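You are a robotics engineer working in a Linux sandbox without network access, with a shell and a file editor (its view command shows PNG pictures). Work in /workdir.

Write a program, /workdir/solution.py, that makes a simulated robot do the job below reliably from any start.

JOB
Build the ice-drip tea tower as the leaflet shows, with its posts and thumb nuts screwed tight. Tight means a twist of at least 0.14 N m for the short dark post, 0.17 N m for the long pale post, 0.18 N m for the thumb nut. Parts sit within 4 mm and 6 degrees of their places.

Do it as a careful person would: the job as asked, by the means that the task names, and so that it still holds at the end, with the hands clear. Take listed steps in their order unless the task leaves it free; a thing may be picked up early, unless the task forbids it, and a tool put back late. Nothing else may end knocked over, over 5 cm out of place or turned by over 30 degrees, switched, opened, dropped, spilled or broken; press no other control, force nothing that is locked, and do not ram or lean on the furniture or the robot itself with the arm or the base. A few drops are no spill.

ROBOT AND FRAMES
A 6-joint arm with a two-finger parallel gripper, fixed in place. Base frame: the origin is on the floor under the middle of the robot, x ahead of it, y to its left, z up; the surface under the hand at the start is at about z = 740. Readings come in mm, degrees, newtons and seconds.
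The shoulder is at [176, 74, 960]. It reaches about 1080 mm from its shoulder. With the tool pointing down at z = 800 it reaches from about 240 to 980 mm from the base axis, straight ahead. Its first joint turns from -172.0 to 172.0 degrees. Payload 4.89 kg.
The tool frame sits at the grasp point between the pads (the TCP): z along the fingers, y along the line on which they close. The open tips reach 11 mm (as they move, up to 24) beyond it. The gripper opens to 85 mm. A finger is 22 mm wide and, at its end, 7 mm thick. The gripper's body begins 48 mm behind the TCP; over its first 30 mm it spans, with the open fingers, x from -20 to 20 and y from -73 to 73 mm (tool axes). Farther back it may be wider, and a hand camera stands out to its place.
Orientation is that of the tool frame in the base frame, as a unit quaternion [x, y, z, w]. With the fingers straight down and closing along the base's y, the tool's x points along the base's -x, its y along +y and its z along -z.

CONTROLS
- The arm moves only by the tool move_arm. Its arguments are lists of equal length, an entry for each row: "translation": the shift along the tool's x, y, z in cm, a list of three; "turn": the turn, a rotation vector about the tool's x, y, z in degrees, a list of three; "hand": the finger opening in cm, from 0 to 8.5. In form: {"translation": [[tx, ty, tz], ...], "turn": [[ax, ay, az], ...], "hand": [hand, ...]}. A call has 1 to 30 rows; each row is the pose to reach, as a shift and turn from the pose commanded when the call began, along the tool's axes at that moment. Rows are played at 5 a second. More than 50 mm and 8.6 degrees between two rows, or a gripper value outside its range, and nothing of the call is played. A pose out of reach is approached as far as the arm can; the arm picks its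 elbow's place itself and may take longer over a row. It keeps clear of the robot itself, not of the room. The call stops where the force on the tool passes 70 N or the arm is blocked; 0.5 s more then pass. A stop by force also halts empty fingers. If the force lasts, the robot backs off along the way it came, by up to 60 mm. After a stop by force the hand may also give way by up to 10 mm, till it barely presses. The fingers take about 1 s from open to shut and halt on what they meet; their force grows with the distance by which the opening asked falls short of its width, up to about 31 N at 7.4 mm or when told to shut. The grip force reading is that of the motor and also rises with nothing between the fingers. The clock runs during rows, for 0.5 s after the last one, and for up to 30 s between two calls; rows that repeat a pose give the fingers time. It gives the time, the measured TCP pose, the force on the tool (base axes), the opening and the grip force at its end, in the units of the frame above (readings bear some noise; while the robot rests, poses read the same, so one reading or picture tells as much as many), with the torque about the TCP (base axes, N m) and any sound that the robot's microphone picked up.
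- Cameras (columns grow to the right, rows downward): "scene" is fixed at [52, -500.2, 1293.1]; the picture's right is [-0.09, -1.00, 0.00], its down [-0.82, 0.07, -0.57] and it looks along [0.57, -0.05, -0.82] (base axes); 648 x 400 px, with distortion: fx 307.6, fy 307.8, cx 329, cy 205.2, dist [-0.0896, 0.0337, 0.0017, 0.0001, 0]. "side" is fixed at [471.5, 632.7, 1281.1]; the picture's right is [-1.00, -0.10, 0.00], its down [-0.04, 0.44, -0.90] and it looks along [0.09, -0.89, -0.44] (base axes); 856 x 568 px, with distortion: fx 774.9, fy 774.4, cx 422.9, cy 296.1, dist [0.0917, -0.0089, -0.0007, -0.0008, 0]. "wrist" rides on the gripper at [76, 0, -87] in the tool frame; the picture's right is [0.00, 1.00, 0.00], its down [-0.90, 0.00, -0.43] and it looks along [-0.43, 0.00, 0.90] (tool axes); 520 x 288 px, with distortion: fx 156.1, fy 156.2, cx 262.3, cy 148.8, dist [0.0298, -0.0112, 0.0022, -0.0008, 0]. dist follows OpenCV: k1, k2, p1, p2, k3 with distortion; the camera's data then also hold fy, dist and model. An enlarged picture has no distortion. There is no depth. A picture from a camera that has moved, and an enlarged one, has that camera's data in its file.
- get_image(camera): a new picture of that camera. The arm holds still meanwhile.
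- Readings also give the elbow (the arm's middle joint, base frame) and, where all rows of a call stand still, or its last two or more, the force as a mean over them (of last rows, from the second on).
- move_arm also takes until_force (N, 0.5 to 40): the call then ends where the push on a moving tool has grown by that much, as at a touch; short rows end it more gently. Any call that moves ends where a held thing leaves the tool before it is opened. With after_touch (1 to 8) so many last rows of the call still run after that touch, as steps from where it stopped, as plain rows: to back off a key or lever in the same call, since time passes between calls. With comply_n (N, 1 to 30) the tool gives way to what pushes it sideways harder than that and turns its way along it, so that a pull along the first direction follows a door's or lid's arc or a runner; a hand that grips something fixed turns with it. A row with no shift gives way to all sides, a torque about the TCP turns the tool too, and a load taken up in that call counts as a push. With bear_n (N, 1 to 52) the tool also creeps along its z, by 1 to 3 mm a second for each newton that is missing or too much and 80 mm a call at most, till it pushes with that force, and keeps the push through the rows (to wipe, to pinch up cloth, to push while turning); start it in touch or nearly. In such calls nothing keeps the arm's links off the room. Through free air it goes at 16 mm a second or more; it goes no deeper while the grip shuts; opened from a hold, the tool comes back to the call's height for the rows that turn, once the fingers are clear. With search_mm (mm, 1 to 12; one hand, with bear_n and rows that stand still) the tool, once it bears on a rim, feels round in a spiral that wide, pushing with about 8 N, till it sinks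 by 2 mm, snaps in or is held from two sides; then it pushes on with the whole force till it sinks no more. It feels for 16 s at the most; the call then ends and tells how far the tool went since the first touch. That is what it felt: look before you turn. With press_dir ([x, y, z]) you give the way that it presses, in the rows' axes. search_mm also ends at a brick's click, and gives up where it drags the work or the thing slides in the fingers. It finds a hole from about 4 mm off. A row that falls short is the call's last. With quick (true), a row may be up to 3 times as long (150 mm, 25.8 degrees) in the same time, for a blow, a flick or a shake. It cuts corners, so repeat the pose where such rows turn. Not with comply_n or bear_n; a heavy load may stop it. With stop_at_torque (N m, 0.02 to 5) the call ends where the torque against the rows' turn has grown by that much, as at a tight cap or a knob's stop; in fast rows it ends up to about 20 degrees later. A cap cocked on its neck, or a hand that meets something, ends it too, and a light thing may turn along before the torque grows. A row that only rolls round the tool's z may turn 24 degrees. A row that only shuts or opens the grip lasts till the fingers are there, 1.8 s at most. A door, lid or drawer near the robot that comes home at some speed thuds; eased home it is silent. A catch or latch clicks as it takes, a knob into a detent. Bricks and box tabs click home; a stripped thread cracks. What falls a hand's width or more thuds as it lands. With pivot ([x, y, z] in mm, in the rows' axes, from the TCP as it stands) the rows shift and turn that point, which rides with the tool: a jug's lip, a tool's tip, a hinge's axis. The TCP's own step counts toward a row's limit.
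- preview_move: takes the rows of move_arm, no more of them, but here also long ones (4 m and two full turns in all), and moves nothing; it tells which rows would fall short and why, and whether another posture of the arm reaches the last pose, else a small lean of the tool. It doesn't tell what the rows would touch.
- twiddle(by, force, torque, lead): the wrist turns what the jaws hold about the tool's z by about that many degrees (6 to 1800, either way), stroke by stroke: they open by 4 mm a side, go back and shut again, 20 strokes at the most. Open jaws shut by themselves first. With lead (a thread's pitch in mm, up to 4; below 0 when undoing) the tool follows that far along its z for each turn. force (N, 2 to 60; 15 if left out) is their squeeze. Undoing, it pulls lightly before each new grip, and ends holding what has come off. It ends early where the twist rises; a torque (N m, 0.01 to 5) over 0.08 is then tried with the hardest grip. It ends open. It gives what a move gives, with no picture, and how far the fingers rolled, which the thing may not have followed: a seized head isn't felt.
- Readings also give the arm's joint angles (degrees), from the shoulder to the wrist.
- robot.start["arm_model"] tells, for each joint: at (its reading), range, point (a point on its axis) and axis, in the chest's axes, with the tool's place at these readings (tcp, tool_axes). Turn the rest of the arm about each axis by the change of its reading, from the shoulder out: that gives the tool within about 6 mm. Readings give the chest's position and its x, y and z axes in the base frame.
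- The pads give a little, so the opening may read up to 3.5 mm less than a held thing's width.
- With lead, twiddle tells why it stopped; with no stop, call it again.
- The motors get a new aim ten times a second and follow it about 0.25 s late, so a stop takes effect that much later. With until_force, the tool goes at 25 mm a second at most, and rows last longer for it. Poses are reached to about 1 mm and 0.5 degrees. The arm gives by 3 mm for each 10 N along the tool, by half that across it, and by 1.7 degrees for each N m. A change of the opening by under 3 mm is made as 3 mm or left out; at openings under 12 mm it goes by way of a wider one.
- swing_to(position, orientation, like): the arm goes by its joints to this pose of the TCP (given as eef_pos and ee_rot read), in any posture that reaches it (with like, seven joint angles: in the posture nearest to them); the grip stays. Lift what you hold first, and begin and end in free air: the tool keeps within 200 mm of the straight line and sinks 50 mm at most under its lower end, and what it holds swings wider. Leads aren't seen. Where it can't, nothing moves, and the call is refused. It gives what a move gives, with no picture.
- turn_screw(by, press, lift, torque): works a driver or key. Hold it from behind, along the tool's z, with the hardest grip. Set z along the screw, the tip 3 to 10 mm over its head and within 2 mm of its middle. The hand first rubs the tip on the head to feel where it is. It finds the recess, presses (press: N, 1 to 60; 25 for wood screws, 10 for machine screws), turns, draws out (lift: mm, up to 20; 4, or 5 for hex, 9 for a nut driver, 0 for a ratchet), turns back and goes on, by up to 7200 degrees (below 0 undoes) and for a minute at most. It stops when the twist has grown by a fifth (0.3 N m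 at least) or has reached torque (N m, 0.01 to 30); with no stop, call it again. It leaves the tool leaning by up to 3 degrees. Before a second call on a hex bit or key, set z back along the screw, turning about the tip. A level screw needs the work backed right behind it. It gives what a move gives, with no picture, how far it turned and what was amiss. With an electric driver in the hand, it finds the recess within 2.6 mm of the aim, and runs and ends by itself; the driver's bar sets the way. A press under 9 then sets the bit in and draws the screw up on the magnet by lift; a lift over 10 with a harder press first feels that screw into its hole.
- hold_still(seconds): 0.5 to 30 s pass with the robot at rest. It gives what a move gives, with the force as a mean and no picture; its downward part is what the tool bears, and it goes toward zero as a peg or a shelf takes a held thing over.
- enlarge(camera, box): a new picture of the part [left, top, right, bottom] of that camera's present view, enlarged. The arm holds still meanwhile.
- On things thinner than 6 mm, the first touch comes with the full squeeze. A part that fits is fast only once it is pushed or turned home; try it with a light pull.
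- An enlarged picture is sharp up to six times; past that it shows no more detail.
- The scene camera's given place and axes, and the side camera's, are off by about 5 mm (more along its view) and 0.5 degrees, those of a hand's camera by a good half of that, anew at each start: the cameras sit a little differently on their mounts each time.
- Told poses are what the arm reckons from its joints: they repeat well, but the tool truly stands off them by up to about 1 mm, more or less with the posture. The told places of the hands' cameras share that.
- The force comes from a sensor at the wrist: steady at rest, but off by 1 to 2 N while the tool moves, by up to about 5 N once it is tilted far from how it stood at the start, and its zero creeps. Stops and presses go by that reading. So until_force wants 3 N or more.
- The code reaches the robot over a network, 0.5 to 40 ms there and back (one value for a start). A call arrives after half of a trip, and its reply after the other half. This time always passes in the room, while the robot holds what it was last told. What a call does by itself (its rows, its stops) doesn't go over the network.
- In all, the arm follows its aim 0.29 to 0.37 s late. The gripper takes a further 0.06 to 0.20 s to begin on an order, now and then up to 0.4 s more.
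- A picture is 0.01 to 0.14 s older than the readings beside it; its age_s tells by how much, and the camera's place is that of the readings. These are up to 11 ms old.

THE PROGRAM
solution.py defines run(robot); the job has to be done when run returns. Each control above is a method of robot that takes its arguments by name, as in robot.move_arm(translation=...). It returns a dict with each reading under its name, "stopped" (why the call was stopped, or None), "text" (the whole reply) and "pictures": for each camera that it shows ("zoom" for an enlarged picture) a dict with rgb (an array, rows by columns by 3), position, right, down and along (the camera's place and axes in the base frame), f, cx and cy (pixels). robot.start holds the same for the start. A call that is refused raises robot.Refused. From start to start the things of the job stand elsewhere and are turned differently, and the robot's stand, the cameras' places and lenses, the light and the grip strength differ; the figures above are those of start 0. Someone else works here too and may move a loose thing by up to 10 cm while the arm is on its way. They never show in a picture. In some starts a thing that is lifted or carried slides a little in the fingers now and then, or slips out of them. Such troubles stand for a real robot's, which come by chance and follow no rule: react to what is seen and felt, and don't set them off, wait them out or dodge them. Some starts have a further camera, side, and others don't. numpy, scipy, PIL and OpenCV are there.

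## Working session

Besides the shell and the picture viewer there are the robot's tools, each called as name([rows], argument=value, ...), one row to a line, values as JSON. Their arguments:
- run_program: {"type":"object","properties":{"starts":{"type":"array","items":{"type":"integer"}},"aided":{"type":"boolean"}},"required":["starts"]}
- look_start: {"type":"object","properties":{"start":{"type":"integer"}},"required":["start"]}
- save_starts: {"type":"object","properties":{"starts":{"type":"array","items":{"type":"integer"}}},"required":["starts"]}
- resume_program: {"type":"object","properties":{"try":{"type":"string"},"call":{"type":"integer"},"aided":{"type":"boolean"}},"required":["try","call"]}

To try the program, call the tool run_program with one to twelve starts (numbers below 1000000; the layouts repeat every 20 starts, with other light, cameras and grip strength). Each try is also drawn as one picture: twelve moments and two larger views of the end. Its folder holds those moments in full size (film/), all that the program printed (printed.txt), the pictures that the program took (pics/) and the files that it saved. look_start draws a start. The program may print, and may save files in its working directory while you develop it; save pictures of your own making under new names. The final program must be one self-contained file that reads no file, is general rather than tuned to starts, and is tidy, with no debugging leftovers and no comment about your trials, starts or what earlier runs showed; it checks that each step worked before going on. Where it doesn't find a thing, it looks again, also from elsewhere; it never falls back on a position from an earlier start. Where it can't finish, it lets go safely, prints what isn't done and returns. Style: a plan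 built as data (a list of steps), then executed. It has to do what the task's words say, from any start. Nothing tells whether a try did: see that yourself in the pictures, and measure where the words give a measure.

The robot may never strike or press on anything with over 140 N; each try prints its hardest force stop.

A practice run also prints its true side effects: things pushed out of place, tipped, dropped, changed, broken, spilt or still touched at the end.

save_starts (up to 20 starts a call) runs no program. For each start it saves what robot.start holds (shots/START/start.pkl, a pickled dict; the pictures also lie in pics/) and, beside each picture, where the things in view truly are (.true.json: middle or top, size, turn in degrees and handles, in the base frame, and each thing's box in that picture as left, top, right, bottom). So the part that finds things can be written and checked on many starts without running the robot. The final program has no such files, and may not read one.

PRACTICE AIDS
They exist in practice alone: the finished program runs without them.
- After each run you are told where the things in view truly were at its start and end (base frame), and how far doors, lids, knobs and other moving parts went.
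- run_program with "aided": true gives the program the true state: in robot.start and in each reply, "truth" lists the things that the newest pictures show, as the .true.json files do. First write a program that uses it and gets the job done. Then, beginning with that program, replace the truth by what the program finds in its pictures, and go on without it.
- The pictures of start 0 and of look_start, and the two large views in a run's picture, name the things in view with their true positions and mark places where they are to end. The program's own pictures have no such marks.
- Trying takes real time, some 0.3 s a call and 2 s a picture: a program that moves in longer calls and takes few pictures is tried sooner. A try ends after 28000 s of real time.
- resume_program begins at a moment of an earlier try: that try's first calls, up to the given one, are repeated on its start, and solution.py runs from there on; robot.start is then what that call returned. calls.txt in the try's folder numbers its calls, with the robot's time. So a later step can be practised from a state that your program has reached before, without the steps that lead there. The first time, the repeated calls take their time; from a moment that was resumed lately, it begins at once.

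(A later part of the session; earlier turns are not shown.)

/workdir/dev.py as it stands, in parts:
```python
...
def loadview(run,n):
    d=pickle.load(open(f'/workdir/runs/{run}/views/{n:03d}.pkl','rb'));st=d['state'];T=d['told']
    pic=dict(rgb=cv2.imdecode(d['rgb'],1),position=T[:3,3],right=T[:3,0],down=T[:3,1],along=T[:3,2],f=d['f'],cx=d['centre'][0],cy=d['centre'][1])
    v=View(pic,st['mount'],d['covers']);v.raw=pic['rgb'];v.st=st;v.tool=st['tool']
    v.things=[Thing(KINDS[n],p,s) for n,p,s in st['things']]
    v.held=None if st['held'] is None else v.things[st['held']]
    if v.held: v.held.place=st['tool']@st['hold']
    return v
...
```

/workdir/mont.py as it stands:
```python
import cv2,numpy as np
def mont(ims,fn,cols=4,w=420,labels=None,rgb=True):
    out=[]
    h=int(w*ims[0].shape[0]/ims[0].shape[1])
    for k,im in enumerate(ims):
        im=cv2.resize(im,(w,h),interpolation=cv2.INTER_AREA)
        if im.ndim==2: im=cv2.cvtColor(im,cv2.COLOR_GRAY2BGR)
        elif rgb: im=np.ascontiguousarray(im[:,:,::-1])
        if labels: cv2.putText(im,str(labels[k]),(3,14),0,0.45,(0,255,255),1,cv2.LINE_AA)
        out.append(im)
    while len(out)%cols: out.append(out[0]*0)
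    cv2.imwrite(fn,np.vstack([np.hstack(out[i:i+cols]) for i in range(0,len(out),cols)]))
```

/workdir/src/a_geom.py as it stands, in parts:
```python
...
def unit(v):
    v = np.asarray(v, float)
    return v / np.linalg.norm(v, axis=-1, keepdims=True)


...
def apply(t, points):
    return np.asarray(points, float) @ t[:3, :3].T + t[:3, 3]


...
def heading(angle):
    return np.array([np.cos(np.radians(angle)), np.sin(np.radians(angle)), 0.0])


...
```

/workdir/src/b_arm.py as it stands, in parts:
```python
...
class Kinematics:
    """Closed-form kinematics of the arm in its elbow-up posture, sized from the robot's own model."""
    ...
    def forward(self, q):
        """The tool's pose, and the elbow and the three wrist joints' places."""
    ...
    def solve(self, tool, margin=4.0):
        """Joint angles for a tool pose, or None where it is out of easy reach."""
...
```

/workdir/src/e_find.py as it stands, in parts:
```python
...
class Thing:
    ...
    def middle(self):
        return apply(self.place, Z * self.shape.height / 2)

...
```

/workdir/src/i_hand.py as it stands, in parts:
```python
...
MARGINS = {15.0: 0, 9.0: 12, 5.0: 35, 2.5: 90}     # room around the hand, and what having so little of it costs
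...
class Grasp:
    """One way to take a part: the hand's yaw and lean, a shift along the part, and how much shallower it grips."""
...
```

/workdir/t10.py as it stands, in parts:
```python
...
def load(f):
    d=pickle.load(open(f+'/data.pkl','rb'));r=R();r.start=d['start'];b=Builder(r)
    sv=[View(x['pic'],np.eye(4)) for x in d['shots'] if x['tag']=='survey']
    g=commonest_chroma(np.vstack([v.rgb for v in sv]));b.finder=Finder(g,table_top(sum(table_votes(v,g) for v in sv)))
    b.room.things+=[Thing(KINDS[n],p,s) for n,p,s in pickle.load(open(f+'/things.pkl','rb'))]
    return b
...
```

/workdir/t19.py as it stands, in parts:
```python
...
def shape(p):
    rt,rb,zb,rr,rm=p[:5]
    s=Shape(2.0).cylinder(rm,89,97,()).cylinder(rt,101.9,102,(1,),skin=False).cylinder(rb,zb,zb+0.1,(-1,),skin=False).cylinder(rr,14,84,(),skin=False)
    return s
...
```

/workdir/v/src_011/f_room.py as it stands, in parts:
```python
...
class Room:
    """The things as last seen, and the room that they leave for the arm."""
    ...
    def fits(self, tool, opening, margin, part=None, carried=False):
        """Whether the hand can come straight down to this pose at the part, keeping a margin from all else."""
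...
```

run_program(starts=[42,44,47,48,49,53,54,55], aided=true)

```text
start 42: the program ran to its end; ended at 1440 s after 517 calls; force stops 0; side effects: none; picture: runs/014_start42/film.png
truly, at the start (base frame, mm): tower base middle [425.0, -420.0, 757.0], turned 142.0 degrees; glass beaker middle [512.0, -686.0, 773.0], turned -17.0 degrees; tower shelf middle [667.0, -230.0, 757.0], turned -128.0 degrees; seat ring middle [529.0, -307.0, 749.0], turned 15.0 degrees; tower shelf middle [738.0, -285.0, 757.0], turned -128.0 degrees; seat ring middle [326.0, -564.0, 749.0], turned -77.0 degrees; leaf funnel middle [261.0, -462.0, 776.0], turned -161.0 degrees; leaf basket middle [243.0, -813.0, 758.0], turned 39.0 degrees; drip plate middle [204.0, -550.0, 748.0], turned 40.0 degrees; ice funnel middle [354.0, -825.0, 786.0], turned 106.0 degrees; funnel lid middle [131.0, -737.0, 748.0], turned 105.0 degrees; valve needle middle [298.0, -723.0, 796.0], turned -135.0 degrees; short dark post middle [598.0, -542.0, 752.0], turned 147.0 degrees; long pale post middle [449.0, -168.0, 797.0], turned -130.0 degrees; thumb nut middle [127.0, -516.0, 748.0], turned -1.0 degrees; short dark post middle [728.0, -460.0, 752.0], turned -160.0 degrees
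truly, at the end (base frame, mm): tower base middle [426.0, -419.0, 757.0], turned 142.0 degrees; glass beaker middle [425.0, -419.0, 791.0], turned -9.0 degrees; tower shelf middle [427.0, -419.0, 951.0], turned 142.0 degrees; seat ring middle [427.0, -418.0, 956.0], turned 8.0 degrees; tower shelf middle [426.0, -419.0, 847.0], turned 143.0 degrees; seat ring middle [426.0, -419.0, 852.0], turned -85.0 degrees; leaf funnel middle [426.0, -420.0, 871.0], turned -139.0 degrees; leaf basket middle [426.0, -421.0, 897.0], turned 31.0 degrees; drip plate middle [427.0, -421.0, 916.0], turned 63.0 degrees; ice funnel middle [427.0, -418.0, 985.0], turned 129.0 degrees; funnel lid middle [427.0, -418.0, 1033.0], turned 142.0 degrees; valve needle middle [427.0, -419.0, 1008.0], turned -113.0 degrees; short dark post middle [485.0, -465.0, 813.0], turned -76.0 degrees; long pale post middle [485.0, -465.0, 909.0], turned -161.0 degrees; thumb nut middle [366.0, -373.0, 964.0], turned 15.0 degrees; short dark post middle [366.0, -373.0, 813.0], turned 91.0 degrees
ice funnel: the hand finds no way to take a ice funnel
The tower is built, its posts and nuts screwed tight.
built 17 t 1440.5

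start 44: the program ran to its end; ended at 1535 s after 534 calls; force stops 0; side effects: none; picture: runs/014_start44/film.png
truly, at the start (base frame, mm): tower base middle [432.0, -395.0, 757.0], turned -32.0 degrees; glass beaker middle [571.0, -527.0, 773.0], turned -124.0 degrees; tower shelf middle [580.0, -243.0, 757.0], turned -134.0 degrees; seat ring middle [129.0, -575.0, 749.0], turned 32.0 degrees; tower shelf middle [645.0, -306.0, 757.0], turned -134.0 degrees; seat ring middle [212.0, -425.0, 749.0], turned -129.0 degrees; leaf funnel middle [166.0, -482.0, 776.0], turned 123.0 degrees; leaf basket middle [281.0, -471.0, 758.0], turned 154.0 degrees; drip plate middle [131.0, -411.0, 748.0], turned -154.0 degrees; ice funnel middle [429.0, -694.0, 786.0], turned -19.0 degrees; funnel lid middle [53.0, -706.0, 748.0], turned 95.0 degrees; valve needle middle [167.0, -763.0, 796.0], turned -129.0 degrees; short dark post middle [300.0, -250.0, 752.0], turned -131.0 degrees; long pale post middle [506.0, -122.0, 797.0], turned -155.0 degrees; thumb nut middle [258.0, -344.0, 748.0], turned -62.0 degrees; short dark post middle [464.0, -192.0, 752.0], turned 18.0 degrees
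truly, at the end (base frame, mm): tower base middle [429.0, -393.0, 757.0], turned -33.0 degrees; glass beaker middle [429.0, -393.0, 791.0], turned -127.0 degrees; tower shelf middle [429.0, -393.0, 951.0], turned 146.0 degrees; seat ring middle [428.0, -392.0, 852.0], turned 59.0 degrees; tower shelf middle [428.0, -393.0, 847.0], turned 147.0 degrees; seat ring middle [429.0, -393.0, 956.0], turned -102.0 degrees; leaf funnel middle [429.0, -392.0, 871.0], turned 150.0 degrees; leaf basket middle [429.0, -393.0, 897.0], turned 165.0 degrees; drip plate middle [429.0, -393.0, 916.0], turned -127.0 degrees; ice funnel middle [429.0, -393.0, 985.0], turned -8.0 degrees; funnel lid middle [429.0, -393.0, 1032.0], turned 135.0 degrees; valve needle middle [428.0, -393.0, 1008.0], turned -87.0 degrees; short dark post middle [492.0, -434.0, 813.0], turned 93.0 degrees; long pale post middle [492.0, -434.0, 909.0], turned 136.0 degrees; thumb nut middle [492.0, -434.0, 964.0], turned -78.0 degrees; short dark post middle [366.0, -352.0, 813.0], turned 148.0 degrees
The tower is built, its posts and nuts screwed tight.
built 17 t 1535.4

start 47: the program ran to its end; ended at 1412 s after 507 calls; force stops 0; side effects: none; picture: runs/014_start47/film.png
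truly, at the start (base frame, mm): tower base middle [433.0, -360.0, 757.0], turned 158.0 degrees; glass beaker middle [286.0, -468.0, 773.0], turned -21.0 degrees; tower shelf middle [705.0, -222.0, 757.0], turned -108.0 degrees; seat ring middle [502.0, -520.0, 749.0], turned 147.0 degrees; tower shelf middle [790.0, -250.0, 757.0], turned -108.0 degrees; seat ring middle [585.0, -616.0, 749.0], turned 97.0 degrees; leaf funnel middle [672.0, -449.0, 776.0], turned -88.0 degrees; leaf basket middle [323.0, -744.0, 758.0], turned 71.0 degrees; drip plate middle [195.0, -442.0, 748.0], turned 127.0 degrees; ice funnel middle [561.0, -728.0, 786.0], turned 0.0 degrees; funnel lid middle [397.0, -866.0, 748.0], turned 172.0 degrees; valve needle middle [246.0, -644.0, 796.0], turned -142.0 degrees; short dark post middle [468.0, -167.0, 752.0], turned 134.0 degrees; long pale post middle [573.0, -302.0, 797.0], turned -152.0 degrees; thumb nut middle [545.0, -220.0, 748.0], turned 171.0 degrees; short dark post middle [823.0, -21.0, 752.0], turned 132.0 degrees
truly, at the end (base frame, mm): tower base middle [432.0, -360.0, 757.0], turned 158.0 degrees; glass beaker middle [432.0, -360.0, 791.0], turned 2.0 degrees; tower shelf middle [433.0, -359.0, 951.0], turned -22.0 degrees; seat ring middle [433.0, -359.0, 956.0], turned 155.0 degrees; tower shelf middle [432.0, -360.0, 847.0], turned -22.0 degrees; seat ring middle [433.0, -360.0, 852.0], turned 91.0 degrees; leaf funnel middle [432.0, -360.0, 871.0], turned -96.0 degrees; leaf basket middle [432.0, -360.0, 897.0], turned 94.0 degrees; drip plate middle [432.0, -360.0, 916.0], turned 151.0 degrees; ice funnel middle [433.0, -359.0, 985.0], turned 9.0 degrees; funnel lid middle [432.0, -358.0, 1033.0], turned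 -165.0 degrees; valve needle middle [432.0, -359.0, 1008.0], turned -119.0 degrees; short dark post middle [502.0, -388.0, 813.0], turned -73.0 degrees; long pale post middle [502.0, -388.0, 909.0], turned 137.0 degrees; thumb nut middle [363.0, -332.0, 964.0], turned 134.0 degrees; short dark post middle [363.0, -332.0, 813.0], turned 152.0 degrees
The tower is built, its posts and nuts screwed tight.
built 17 t 1411.9

start 48: the program ran to its end; ended at 1407 s after 480 calls; force stops 0; side effects: none; picture: runs/014_start48/film.png
truly, at the start (base frame, mm): tower base middle [674.0, -335.0, 757.0], turned -34.0 degrees; glass beaker middle [242.0, -676.0, 773.0], turned 39.0 degrees; tower shelf middle [818.0, -161.0, 757.0], turned -140.0 degrees; seat ring middle [475.0, -320.0, 749.0], turned 109.0 degrees; tower shelf middle [875.0, -230.0, 757.0], turned -140.0 degrees; seat ring middle [434.0, -395.0, 749.0], turned 119.0 degrees; leaf funnel middle [321.0, -587.0, 776.0], turned 93.0 degrees; leaf basket middle [336.0, -369.0, 758.0], turned -33.0 degrees; drip plate middle [238.0, -357.0, 748.0], turned 83.0 degrees; ice funnel middle [637.0, -552.0, 786.0], turned -128.0 degrees; funnel lid middle [334.0, -476.0, 748.0], turned 48.0 degrees; valve needle middle [400.0, -553.0, 796.0], turned -144.0 degrees; short dark post middle [493.0, -148.0, 752.0], turned -149.0 degrees; long pale post middle [621.0, -140.0, 797.0], turned -109.0 degrees; thumb nut middle [650.0, -59.0, 748.0], turned -152.0 degrees; short dark post middle [809.0, 71.0, 752.0], turned -50.0 degrees
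truly, at the end (base frame, mm): tower base middle [674.0, -335.0, 757.0], turned -33.0 degrees; glass beaker middle [674.0, -335.0, 791.0], turned 95.0 degrees; tower shelf middle [675.0, -335.0, 951.0], turned 147.0 degrees; seat ring middle [675.0, -335.0, 956.0], turned 121.0 degrees; tower shelf middle [674.0, -335.0, 847.0], turned 146.0 degrees; seat ring middle [674.0, -335.0, 852.0], turned 100.0 degrees; leaf funnel middle [675.0, -336.0, 871.0], turned 164.0 degrees; leaf basket middle [675.0, -336.0, 897.0], turned -7.0 degrees; drip plate middle [676.0, -336.0, 916.0], turned 125.0 degrees; ice funnel middle [675.0, -336.0, 985.0], turned -101.0 degrees; funnel lid middle [676.0, -335.0, 1033.0], turned 90.0 degrees; valve needle middle [676.0, -335.0, 1008.0], turned -117.0 degrees; short dark post middle [737.0, -376.0, 813.0], turned -55.0 degrees; long pale post middle [737.0, -376.0, 909.0], turned -143.0 degrees; thumb nut middle [612.0, -293.0, 964.0], turned 151.0 degrees; short dark post middle [612.0, -293.0, 813.0], turned 125.0 degrees
The tower is built, its posts and nuts screwed tight.
built 17 t 1406.8

start 49: the program ran to its end; ended at 1426 s after 521 calls; force stops 0; side effects: none; picture: runs/014_start49/film.png
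truly, at the start (base frame, mm): tower base middle [629.0, -285.0, 757.0], turned 54.0 degrees; glass beaker middle [453.0, -387.0, 773.0], turned 62.0 degrees; tower shelf middle [831.0, -91.0, 757.0], turned -131.0 degrees; seat ring middle [670.0, -522.0, 749.0], turned -32.0 degrees; tower shelf middle [899.0, -150.0, 757.0], turned -131.0 degrees; seat ring middle [260.0, -343.0, 749.0], turned -173.0 degrees; leaf funnel middle [244.0, -578.0, 776.0], turned 52.0 degrees; leaf basket middle [359.0, -478.0, 758.0], turned 105.0 degrees; drip plate middle [387.0, -326.0, 748.0], turned -30.0 degrees; ice funnel middle [571.0, -656.0, 786.0], turned 116.0 degrees; funnel lid middle [378.0, -747.0, 748.0], turned 149.0 degrees; valve needle middle [367.0, -623.0, 796.0], turned -136.0 degrees; short dark post middle [630.0, 30.0, 752.0], turned -134.0 degrees; long pale post middle [588.0, -68.0, 797.0], turned -109.0 degrees; thumb nut middle [553.0, -103.0, 748.0], turned 140.0 degrees; short dark post middle [725.0, -81.0, 752.0], turned 59.0 degrees
truly, at the end (base frame, mm): tower base middle [629.0, -284.0, 757.0], turned 53.0 degrees; glass beaker middle [630.0, -283.0, 791.0], turned 41.0 degrees; tower shelf middle [630.0, -284.0, 951.0], turned 53.0 degrees; seat ring middle [629.0, -284.0, 852.0], turned -54.0 degrees; tower shelf middle [629.0, -284.0, 847.0], turned 53.0 degrees; seat ring middle [630.0, -284.0, 956.0], turned -130.0 degrees; leaf funnel middle [629.0, -284.0, 871.0], turned 150.0 degrees; leaf basket middle [629.0, -284.0, 897.0], turned 98.0 degrees; drip plate middle [628.0, -284.0, 916.0], turned -51.0 degrees; ice funnel middle [630.0, -284.0, 985.0], turned 140.0 degrees; funnel lid middle [630.0, -284.0, 1032.0], turned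 157.0 degrees; valve needle middle [630.0, -284.0, 1008.0], turned -98.0 degrees; short dark post middle [585.0, -344.0, 813.0], turned -19.0 degrees; long pale post middle [585.0, -344.0, 909.0], turned -152.0 degrees; thumb nut middle [585.0, -344.0, 964.0], turned 106.0 degrees; short dark post middle [674.0, -224.0, 813.0], turned 173.0 degrees
The tower is built, its posts and nuts screwed tight.
built 17 t 1426.2

start 53: the program ran to its end; ended at 1394 s after 478 calls; force stops 0; side effects: none; picture: runs/014_start53/film.png
truly, at the start (base frame, mm): tower base middle [489.0, -392.0, 757.0], turned -125.0 degrees; glass beaker middle [624.0, -485.0, 773.0], turned 47.0 degrees; tower shelf middle [660.0, -217.0, 757.0], turned -139.0 degrees; seat ring middle [206.0, -414.0, 749.0], turned -97.0 degrees; tower shelf middle [718.0, -286.0, 757.0], turned -139.0 degrees; seat ring middle [166.0, -704.0, 749.0], turned 156.0 degrees; leaf funnel middle [100.0, -597.0, 776.0], turned 114.0 degrees; leaf basket middle [656.0, -676.0, 758.0], turned -153.0 degrees; drip plate middle [260.0, -465.0, 748.0], turned -27.0 degrees; ice funnel middle [522.0, -582.0, 786.0], turned 126.0 degrees; funnel lid middle [459.0, -767.0, 748.0], turned -30.0 degrees; valve needle middle [297.0, -724.0, 796.0], turned -136.0 degrees; short dark post middle [341.0, -317.0, 752.0], turned 104.0 degrees; long pale post middle [583.0, -107.0, 797.0], turned -108.0 degrees; thumb nut middle [688.0, -514.0, 748.0], turned 96.0 degrees; short dark post middle [808.0, -339.0, 752.0], turned -13.0 degrees
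truly, at the end (base frame, mm): tower base middle [489.0, -391.0, 757.0], turned -124.0 degrees; glass beaker middle [489.0, -390.0, 791.0], turned 27.0 degrees; tower shelf middle [489.0, -391.0, 951.0], turned 56.0 degrees; seat ring middle [489.0, -391.0, 956.0], turned -72.0 degrees; tower shelf middle [490.0, -392.0, 847.0], turned 56.0 degrees; seat ring middle [490.0, -391.0, 852.0], turned -178.0 degrees; leaf funnel middle [489.0, -391.0, 871.0], turned 125.0 degrees; leaf basket middle [489.0, -391.0, 897.0], turned 174.0 degrees; drip plate middle [490.0, -391.0, 916.0], turned -32.0 degrees; ice funnel middle [489.0, -390.0, 985.0], turned 152.0 degrees; funnel lid middle [489.0, -390.0, 1033.0], turned -4.0 degrees; valve needle middle [488.0, -391.0, 1008.0], turned -110.0 degrees; short dark post middle [447.0, -453.0, 813.0], turned -25.0 degrees; long pale post middle [447.0, -453.0, 909.0], turned -178.0 degrees; thumb nut middle [532.0, -329.0, 964.0], turned 92.0 degrees; short dark post middle [532.0, -329.0, 813.0], turned -131.0 degrees
The tower is built, its posts and nuts screwed tight.
built 17 t 1394.4

start 54: the program ran to its end; ended at 183 s after 125 calls; force stops 0; side effects: none; picture: runs/014_start54/film.png
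truly, at the start (base frame, mm): tower base middle [525.0, -377.0, 757.0], turned 48.0 degrees; glass beaker middle [423.0, -521.0, 773.0], turned -18.0 degrees; tower shelf middle [711.0, -187.0, 757.0], turned -153.0 degrees; seat ring middle [521.0, -229.0, 749.0], turned 58.0 degrees; tower shelf middle [752.0, -268.0, 757.0], turned -153.0 degrees; seat ring middle [175.0, -642.0, 749.0], turned 95.0 degrees; leaf funnel middle [316.0, -499.0, 776.0], turned 83.0 degrees; leaf basket middle [390.0, -327.0, 758.0], turned -158.0 degrees; drip plate middle [205.0, -559.0, 748.0], turned -12.0 degrees; ice funnel middle [588.0, -496.0, 786.0], turned 27.0 degrees; funnel lid middle [347.0, -860.0, 748.0], turned 24.0 degrees; valve needle middle [364.0, -731.0, 796.0], turned -140.0 degrees; short dark post middle [846.0, 0.0, 752.0], turned 164.0 degrees; long pale post middle [623.0, -101.0, 797.0], turned -133.0 degrees; thumb nut middle [721.0, -459.0, 748.0], turned -77.0 degrees; short dark post middle [414.0, -215.0, 752.0], turned -91.0 degrees
truly, at the end (base frame, mm): tower base middle [525.0, -377.0, 757.0], turned 48.0 degrees; glass beaker middle [423.0, -521.0, 773.0], turned -18.0 degrees; tower shelf middle [711.0, -187.0, 757.0], turned -153.0 degrees; seat ring middle [521.0, -229.0, 749.0], turned 58.0 degrees; tower shelf middle [752.0, -268.0, 757.0], turned -153.0 degrees; seat ring middle [175.0, -642.0, 749.0], turned 95.0 degrees; leaf funnel middle [316.0, -499.0, 776.0], turned 83.0 degrees; leaf basket middle [390.0, -327.0, 758.0], turned -158.0 degrees; drip plate middle [205.0, -559.0, 748.0], turned -12.0 degrees; ice funnel middle [588.0, -496.0, 786.0], turned 27.0 degrees; funnel lid middle [347.0, -860.0, 748.0], turned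 24.0 degrees; valve needle middle [364.0, -731.0, 796.0], turned -140.0 degrees; short dark post middle [846.0, 0.0, 752.0], turned 164.0 degrees; long pale post middle [623.0, -100.0, 797.0], turned -133.0 degrees; thumb nut middle [721.0, -459.0, 748.0], turned -77.0 degrees; short dark post middle [414.0, -215.0, 752.0], turned -91.0 degrees
first dark post: the arm was stopped (stopped in row 1: the arm was blocked (forearm on something outside); the commanded pose is now the measured one)
first dark post: the arm was stopped (stopped in row 1: the arm was blocked (forearm on something outside); the commanded pose is now the measured one)
first dark post: the arm was stopped (stopped in row 1: the arm was blocked (forearm on something outside); the commanded pose is now the measured one)
first dark post: the arm was stopped (stopped in row 1: the arm was blocked (forearm on something outside); the commanded pose is now the measured one)
first dark post: the arm was stopped (stopped in row 1: the arm was blocked (forearm on something outside); the commanded pose is now the measured one)
Not done: first dark post, second dark post, beaker, lower shelf, first pale post, second pale post, lower ring, leaf funnel, basket, drip plate, upper shelf, first nut, second nut, upper ring, ice funnel, lid, needle
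built 0 t 183.4

start 55: the program ran to its end; ended at 1410 s after 518 calls; force stops 0; side effects: none; picture: runs/014_start55/film.png
truly, at the start (base frame, mm): tower base middle [580.0, -394.0, 757.0], turned -137.0 degrees; glass beaker middle [487.0, -332.0, 773.0], turned -143.0 degrees; tower shelf middle [801.0, -226.0, 757.0], turned -141.0 degrees; seat ring middle [525.0, -252.0, 749.0], turned 170.0 degrees; tower shelf middle [858.0, -296.0, 757.0], turned -141.0 degrees; seat ring middle [328.0, -594.0, 749.0], turned -6.0 degrees; leaf funnel middle [548.0, -630.0, 764.0], turned 120.0 degrees; leaf basket middle [354.0, -778.0, 758.0], turned -114.0 degrees; drip plate middle [463.0, -811.0, 748.0], turned -171.0 degrees; ice funnel middle [626.0, -722.0, 786.0], turned -137.0 degrees; funnel lid middle [321.0, -402.0, 748.0], turned 84.0 degrees; valve needle middle [395.0, -710.0, 796.0], turned -132.0 degrees; short dark post middle [629.0, -76.0, 752.0], turned 52.0 degrees; long pale post middle [698.0, -210.0, 797.0], turned -116.0 degrees; thumb nut middle [652.0, -492.0, 748.0], turned 115.0 degrees; short dark post middle [979.0, -78.0, 752.0], turned -46.0 degrees
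truly, at the end (base frame, mm): tower base middle [580.0, -393.0, 757.0], turned -137.0 degrees; glass beaker middle [580.0, -393.0, 791.0], turned 169.0 degrees; tower shelf middle [581.0, -393.0, 951.0], turned 43.0 degrees; seat ring middle [581.0, -392.0, 956.0], turned 169.0 degrees; tower shelf middle [580.0, -394.0, 847.0], turned 43.0 degrees; seat ring middle [579.0, -394.0, 852.0], turned 61.0 degrees; leaf funnel middle [580.0, -394.0, 871.0], turned -83.0 degrees; leaf basket middle [579.0, -394.0, 897.0], turned -131.0 degrees; drip plate middle [579.0, -394.0, 916.0], turned 172.0 degrees; ice funnel middle [580.0, -392.0, 985.0], turned -124.0 degrees; funnel lid middle [580.0, -393.0, 1032.0], turned 112.0 degrees; valve needle middle [579.0, -393.0, 1008.0], turned -105.0 degrees; short dark post middle [525.0, -444.0, 813.0], turned 90.0 degrees; long pale post middle [525.0, -444.0, 909.0], turned -174.0 degrees; thumb nut middle [635.0, -342.0, 964.0], turned 113.0 degrees; short dark post middle [635.0, -342.0, 813.0], turned 171.0 degrees
The tower is built, its posts and nuts screwed tight.
built 17 t 1410.5
```

```bash
cd /workdir && cp solution.py v/sol_014.py && cp -r src v/src_014 && ./lg.sh 014_start42 014_start44 014_start47 014_start48 014_start49 014_start53 014_start55 | cut -c1-210; sed -n '3,60p' runs/014_start54/log.txt | cut -c1-250
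```

```text
== 014_start42
: 68 c45 locate ice funnel (view20,view21) <ice funnel [ 354.2 -824.2 814. ] tilt179 s0.43>
first dark p: 77 c49 confirm view23 False <dark post [ 726.5 -459.9 752.5] tilt90 s0.85> moved [0. 0. 0.] 0.0
first dark p: 77 c49 < take False
first dark p: 77 c49 > find_again <dark post [ 726.5 -459.9 752.5] tilt90 s0.85>
first dark p: 85 c54 locate dark post (view24,view25) <dark post [ 790.1 -412. 752.5] tilt90 s0.67> TRUE d[-0.1 0. -0.5] tilt90
second pale : 597 c225 . move 3 hand 16.0 SEARCH stopped in row 3: sank [-0.1, -1.9, -6.3] [ 485.1 -465.6 941.7] F [-0.2 0.2 0.3] op 24.7 25.0
ice funnel: 1306 c431 !! TROUBLE the hand finds no way to take a ice funnel
ice funnel: 1306 c431 > recover ice funnel
ice funnel: 1321 c439 > find_again <ice funnel [ 354.2 -824.2 814. ] tilt179 s0.43> ()
ice funnel: 1332 c445 locate ice funnel (view141,view142) <ice funnel [ 354.1 -824.6 786. ] tilt0 s0.49> TRUE d[-0.1 -0.4 0. ] tilt0
== 014_start44
first dark p: 75 c48 confirm view22 False <dark post [ 463.5 -191.7 752.5] tilt90 s0.77> moved [0. 0. 0.] 0.0
first dark p: 75 c48 < take False
first dark p: 75 c48 > find_again <dark post [ 463.5 -191.7 752.5] tilt90 s0.77>
first dark p: 83 c53 locate dark post (view23,view24) <dark post [ 419.9 -164.8 752.5] tilt90 s0.78> TRUE d[ 1.1 -0.2 -0.5] tilt90
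first pale p: 518 c214 . move 3 hand 16.0 SEARCH [-1.2, 2.7, -0.7] [ 366.8 -353.5 940.6] F [0.1 3.1 2.7] op 25.0 18.3
needle: 1507 c515 > centre needle <needle [ 431.6 -393.6 1008. ] tilt0 s0.63> [-2.76 0.76 0. ]
== 014_start47
first dark p: 54 c39 confirm view19 False <dark post [821.9 -20.7 752.5] tilt90 s0.88> moved [0. 0. 0.] 0.0
first dark p: 54 c39 < take False
first dark p: 54 c39 > find_again <dark post [821.9 -20.7 752.5] tilt90 s0.88>
first dark p: 65 c45 locate dark post (view20,view21) <dark post [802.7 -83.1 752.5] tilt90 s0.76> TRUE d[ 0.3 1.1 -0.5] tilt90
first dark p: 103 c71 track view29 change [-0.3 -0.2 -0.2] [0.1 0.2] sup 0.79 z24.6 tilt0.3 TRUE d[2.4 0.8 0.9] tilt0
first dark p: 137 c92 . move 3 hand 16.0 SEARCH stopped in row 3: sank [-0.3, 0.3, 0.0] [ 362.6 -332.8 837.9] F [-0.8 -0.5 0.3] op 24.8 31.6
== 014_start48
second dark : 220 c85 confirm view32 True <dark post [ 492.7 -148.5 752.5] tilt90 s0.33> moved [-0. -0.3 0. ] -0.0 TRUE d[ 0.3 0.5 -0.5] tilt90
== 014_start49
first dark p: 96 c64 . move 3 hand 16.0 SEARCH stopped in row 3: sank [-0.2, 0.0, 0.0] [ 674.7 -223.9 837.2] F [1.2 0. 0.7] op 24.8 22.2
upper ring: 1279 c424 confirm view132 False <ring [ 260.6 -342.6 749. ] tilt0 s0.89> moved [0. 0. 0.] 0.0
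upper ring: 1279 c424 < take False
upper ring: 1279 c424 > find_again <ring [ 260.6 -342.6 749. ] tilt0 s0.89>
upper ring: 1285 c429 locate ring (view133,view134) <ring [ 320.8 -412.6 749. ] tilt0 s0.90> TRUE d[-0.8 0.6 0. ] tilt0
== 014_start53
second pale : 569 c206 track view69 change [-0. 0. 2.3] [0.2 0.1] sup 0.77 z141.3 tilt0.1 TRUE d[0.4 0.3 0.2] tilt0
needle: 1379 c467 track view150 change [-0.9 -0.3 0.3] [-0.2 2.4] sup 0.49 z216.8 tilt2.4 TRUE d[ 0. -0.7 0.3] tilt1
== 014_start55
: 64 c41 locate ice funnel (view18,view19) <ice funnel [ 626.3 -722.6 786. ] tilt0 s0.55> TRUE d[-0.3 0.6 0. ] tilt0
leaf funnel: 715 c260 < choose (<grasp leaf funnel yaw-116 lean-24 skew33 open68 along12>,None) cpu1.0
needle: 1395 c507 track view158 change [ 0. -0.2 0.1] [0.4 0.1] sup 0.47 z217.1 tilt0.2 TRUE d[-0.3 1.4 -0.1] tilt1
[   1.4 c1 p0]     . move 1 hand 85.0    [ 300.4 -500.  1069.8] F [ 0.9 -0.1 -0.6] op 85.3 0.0 
[  30.8 c31 p15]  < scan_table (view1,view2,view3,view4,view5,view6) cpu2.1
[  45.9 c39 p19]  mount [-0.2  0.9  1.4] r[ 0.  -0.3 -0.1] bias [-0.23  1.3   0.  ]
[  45.9 c39 p19]      <base [ 525.4 -377.2  756.5] tilt0 s0.74>
[  45.9 c39 p19]      <leaflet [ 994.2 -318.1  870.4] tilt60 s0.76>
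[  45.9 c39 p19]      <rack [ 435.8 -671.   756. ] tilt0 s0.82>
[  45.9 c39 p19]      <shelf [ 752.6 -267.7  757. ] tilt0 s0.85>
[  45.9 c39 p19]      <shelf [ 711.8 -187.3  757. ] tilt0 s0.85>
[  45.9 c39 p19]      <ring [ 175.8 -642.3  749. ] tilt0 s0.89>
[  45.9 c39 p19]      <ring [ 521.2 -228.6  749. ] tilt0 s0.89>
[  45.9 c39 p19]      <plate [ 206.  -559.3  748. ] tilt0 s0.83>
[  45.9 c39 p19]      <dark post [ 414.3 -214.8  752.5] tilt90 s0.75>
[  45.9 c39 p19]      <dark post [847.3   0.1 752.5] tilt90 s0.70>
[  45.9 c39 p19]      <lid [ 347.7 -860.5  748.5] tilt0 s0.87>
[  45.9 c39 p19]      <pale post [668.5 -34.7 796.5] tilt0 s0.73>
[  45.9 c39 p19]      <pale post [ 623.  -100.5  796.5] tilt0 s0.64>
[  45.9 c39 p19]      <nut [ 580.9 -181.8  748.5] tilt0 s0.86>
[  45.9 c39 p19]      <nut [ 722.  -459.2  748.5] tilt0 s0.84>
[  45.9 c39 p19]      <beaker [ 423.8 -521.1  773. ] tilt0 s0.57>
[  45.9 c39 p19]      <ice funnel [ 588.1 -495.3  786. ] tilt0 s0.52>
[  45.9 c39 p19]      <basket [ 390.8 -326.5  758. ] tilt0 s0.83>
[  45.9 c39 p19]      <leaf funnel [ 317.2 -498.7  776. ] tilt0 s0.85>
[  45.9 c39 p19]      <needle [ 363.9 -731.5  796. ] tilt1 s0.68>
[  45.9 c39 p19] < survey <base [ 525.4 -377.2  756.5] tilt0 s0.74> cpu12.4
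[  45.9 c39 p19] > put first dark post
[  45.9 c39 p19]  > choose first dark post
[  45.9 c39 p19]  < choose (<grasp dark post yaw344 lean36 skew54 open49 along0>,T[800.  20. 740.]) 
[  45.9 c39 p19]  > take <grasp dark post yaw344 lean36 skew54 open49 along0>
[  58.7 c41 p20]     confirm view20 True <dark post [847.   -0.3 752.5] tilt90 s0.74> moved [-0.3 -0.4  0. ] -0.0 TRUE d[-1.   0.3 -0.5] tilt90
[  60.1 c43 p21]     confirm view21 True <dark post [847.3   0.1 752.5] tilt90 s0.81> moved [0.3 0.4 0. ] 0.0 TRUE d[-1.3 -0.1 -0.5] tilt90
[  62.2 c44 p21]     . move 7 hand 48.9 {'until_force': 5}   [837.7   3.2 777.3] F [ 0.1 -1.  -1.1] op 49.1 0.0 
[  62.2 c45 p22]     confirm view22 True <dark post [847.1   0.  752.5] tilt90 s0.76> moved [-0.3 -0.   0. ] 0.0 TRUE d[-1.1 -0.  -0.5] tilt90
[  64.0 c46 p22]     . move 1 hand 48.9  stopped in row 1: the arm was blocked (forearm on something outside)  [837.1   8.5 788. ] F [ 0.  -0.5 -1.2] op 49.1 0.2 
[  64.0 c46 p22]   !! TROUBLE the arm was stopped (stopped in row 1: the arm was blocked (forearm on something outside); the commanded pose is now the measured one)
[  64.0 c46 p22] > recover first dark post
[  65.1 c47 p22]    . move 1 hand 61.1    [837.1   8.5 788.3] F [ 0.2 -0.1 -0.9] op 61.3 0.1 
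[  76.0 c53 p24]    tower (view23,view24) True base moved [-0.1  0. ] 0.01 TRUE d[-0.3  0.1  0.5] tilt0
[  76.0 c53 p24]  > find_again <dark post [847.1   0.  752.5] tilt90 s0.76> ()
[  76.9 c54 p24]   > look_for <<run_path>.Kind object at 0x7f76f57d3790> [847.07   0.04 752.5 ] (T[893.6 -13.7 752.5]) 170
[  84.2 c58 p26]      locate dark post (view25,view26) <dark post [847.4  -0.  752.5] tilt90 s0.80> TRUE d[-1.4  0.  -0.5] tilt90
[  84.2 c58 p26]   < look_for True 
[  84.2 c58 p26] > put first dark post
[  84.2 c58 p26]  > choose first dark post
[  84.2 c58 p26]  < choose (<grasp dark post yaw344 lean36 skew54 open49 along0>,T[800.  20. 740.]) 
[  84.2 c58 p26]  > take <grasp dark post yaw344 lean36 skew54 open49 along0>
[  88.0 c60 p27]     confirm view27 True <dark post [847.   -0.  752.5] tilt90 s0.75> moved [-0.4 -0.   0. ] 0.0 TRUE d[-1.   0.  -0.5] tilt90
[  89.4 c62 p28]     confirm view28 True <dark post [847.3   0.1 752.5] tilt90 s0.81> moved [0.3 0.1 0. ] -0.0 TRUE d[-1.3 -0.1 -0.5] tilt90
[  91.5 c63 p28]     . move 7 hand 48.9 {'until_force': 5}   [837.6   2.8 778. ] F [-0.4  0.1 -0.6] op 49.1 0.1 
[  91.5 c64 p29]     confirm view29 True <dark post [847.7  -0.  752.5] tilt90 s0.72> moved [ 0.5 -0.1  0. ] -0.0 TRUE d[-1.7  0.  -0.5] tilt90
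[  93.3 c65 p29]     . move 1 hand 48.9  stopped in row 1: the arm was blocked (forearm on something outside)  [836.4   8.9 786.3] F [ 1.3 -0.1 -0.9] op 49.1 0.0 
[  93.3 c65 p29]   !! TROUBLE the arm was stopped (stopped in row 1: the arm was blocked (forearm on something outside); the commanded pose is now the measured one)
[  93.3 c65 p29] > recover first dark post
[  94.2 c66 p29]    . move 1 hand 61.1    [836.4   8.9 786.4] F [ 1.  -0.4 -0.5] op 61.3 0.1 
[ 105.1 c72 p31]    tower (view30,view31) True base moved [0.2 0.1] 0.05 TRUE d[-0.5  0.1  0.5] tilt0
[ 105.1 c72 p31]  > find_again <dark post [847.7  -0.  752.5] tilt90 s0.72> ()
[ 106.0 c73 p31]   > look_for <<run_path>.Kind object at 0x7f76f57d3790> [847.73  -0.03 752.5 ] (T[894.2 -13.8 752.5]) 170
[ 113.3 c77 p33]      locate dark post (view32,view33) <dark post [847.4   0.2 752.5] tilt90 s0.78> TRUE d[-1.4 -0.2 -0.5] tilt90
[ 113.3 c77 p33]   < look_for True 
```

View /workdir/runs/014_start54/film.png

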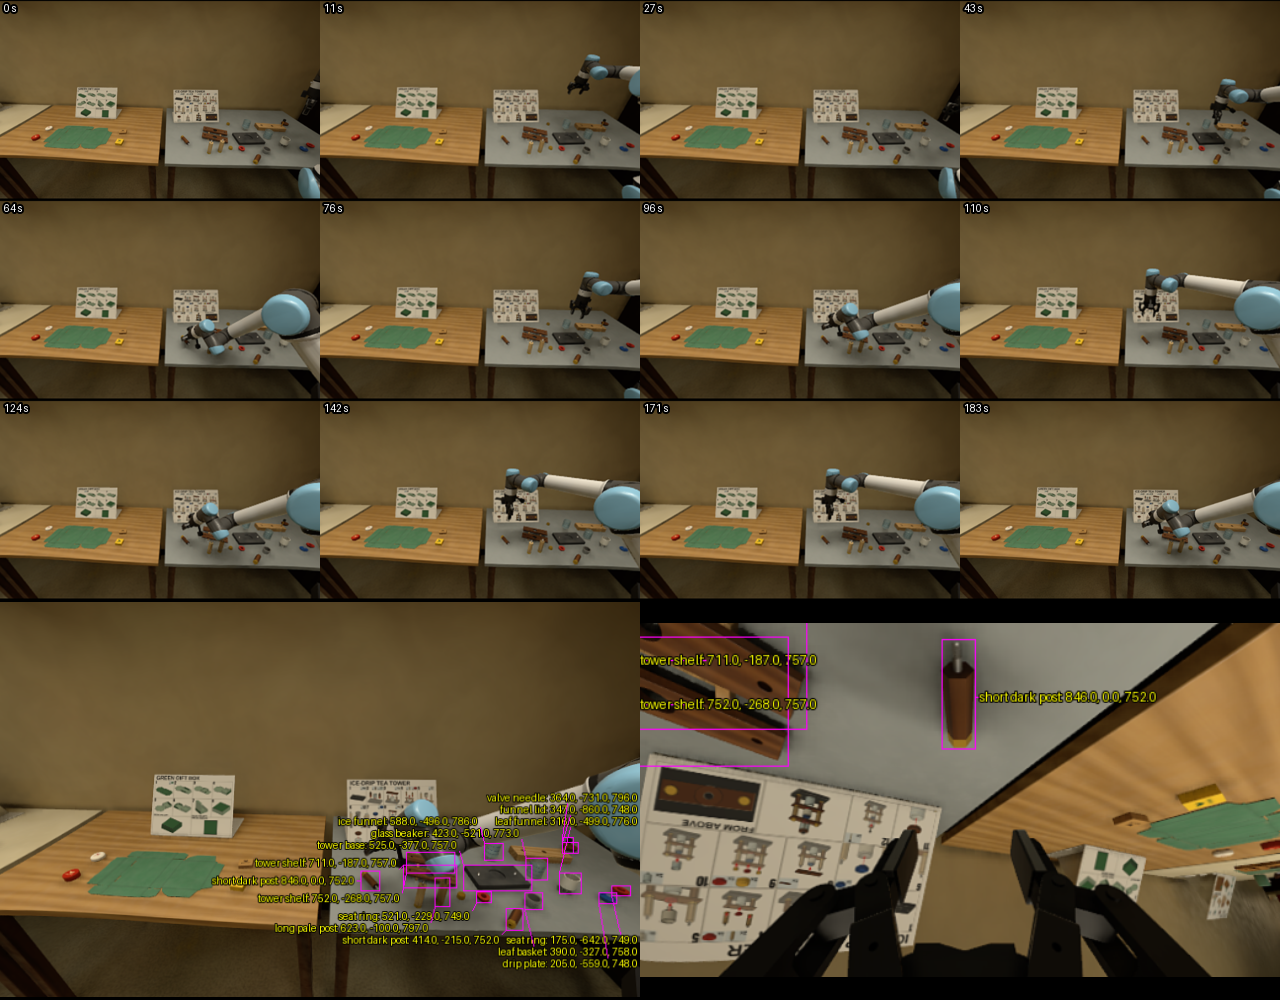

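```bash
cd /workdir && ls runs/014_start54/film | head -20; cat > t27.py <<'E'
from dev import *
run='014_start54'
st=pickle.load(open(f'runs/{run}/start.pkl','rb'));kin=Kinematics(st)
print(kin.origin,kin.upper,kin.fore,kin.offset,kin.elbow_offset,kin.link,kin.length)
v=loadview(run,22);room=Room(kin);room.things=v.things
part=[t for t in v.things if t.name=='dark post' and t.middle[0]>800][0]
g=Grasp(part,344,36);print('grasp',g.tool[:3,3],'actual',v.tool[:3,3])
for T in (g.tool,v.tool):
    q=kin.solve(T);P=kin.forward(q)[1];print(q,P)
    side=heading(q[0]+90);f=unit(P[1]-P[0]);up=np.cross(f,side)
    for t in v.things:
        if t.name=='pale post':
            top=apply(t.place,Z*114);d=top-P[1];print('  top',top,'rel first: along fore',round(d@f),'side',round(d@side),'up',round(d@up))
    print([ (m,room.fits(T,49,m,part)) for m in MARGINS])
E
python3 t27.py; python3 - <<'E'
import cv2,glob,numpy as np
f=sorted(glob.glob('/workdir/runs/014_start54/film/*'));print(f)
ims=[cv2.imread(x) for x in f]
print(ims[0].shape)
h,w=ims[0].shape[:2]
cv2.imwrite('/workdir/v/a.png',np.vstack([np.hstack([cv2.resize(cv2.convertScaleAbs(ims[i][int(.3*h):int(.9*h),w//2:],alpha=1.5),(800,600),interpolation=cv2.INTER_CUBIC) for i in r]) for r in ((4,6),(7,8))]))
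E
```

```text
00_0s.png
01_11s.png
02_27s.png
03_43s.png
04_64s.png
05_76s.png
06_96s.png
07_110s.png
08_124s.png
09_142s.png
10_171s.png
11_183s.png
[ 60.1   0.1 959.9] 424.9995508146108 392.0299275671066 133.98054000000002 7.044939999999993 100.0521 242.0319
grasp [835.42   3.5  767.91] actual [837.7   3.2 777.3]
[ -8.27  50.3   95.98 182.04  94.54   6.27] [[ 384.73  -39.95 1231.35]
 [ 600.07  -71.23  905.26]
 [ 618.32   54.38  905.26]
 [ 698.67   42.71  963.71]]
  top [668.48 -34.72 854.  ] rel first: along fore 77 side 46 up 24
  top [ 623.03 -100.52  854.  ] rel first: along fore 58 side -26 up -6
[(15.0, np.False_), (9.0, np.True_), (5.0, np.True_), (2.5, np.True_)]
[ -8.21  49.65  96.   182.23  94.7    6.72] [[ 381.68  -39.2  1235.06]
 [ 600.61  -70.8   911.4 ]
 [ 618.74   54.83  911.4 ]
 [ 698.27   43.35  971.02]]
  top [668.48 -34.72 854.  ] rel first: along fore 82 side 45 up 19
  top [ 623.03 -100.52  854.  ] rel first: along fore 62 side -26 up -11
[(15.0, np.False_), (9.0, np.True_), (5.0, np.True_), (2.5, np.True_)]
['/workdir/runs/014_start54/film/00_0s.png', '/workdir/runs/014_start54/film/01_11s.png', '/workdir/runs/014_start54/film/02_27s.png', '/workdir/runs/014_start54/film/03_43s.png', '/workdir/runs/014_start54/film/04_64s.png', '/workdir/runs/014_start54/film/05_76s.png', '/workdir/runs/014_start54/film/06_96s.png', '/workdir/runs/014_start54/film/07_110s.png', '/workdir/runs/014_start54/film/08_124s.png', '/workdir/runs/014_start54/film/09_142s.png', '/workdir/runs/014_start54/film/10_171s.png', '/workdir/runs/014_start54/film/11_183s.png']
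(400, 640, 3)
```

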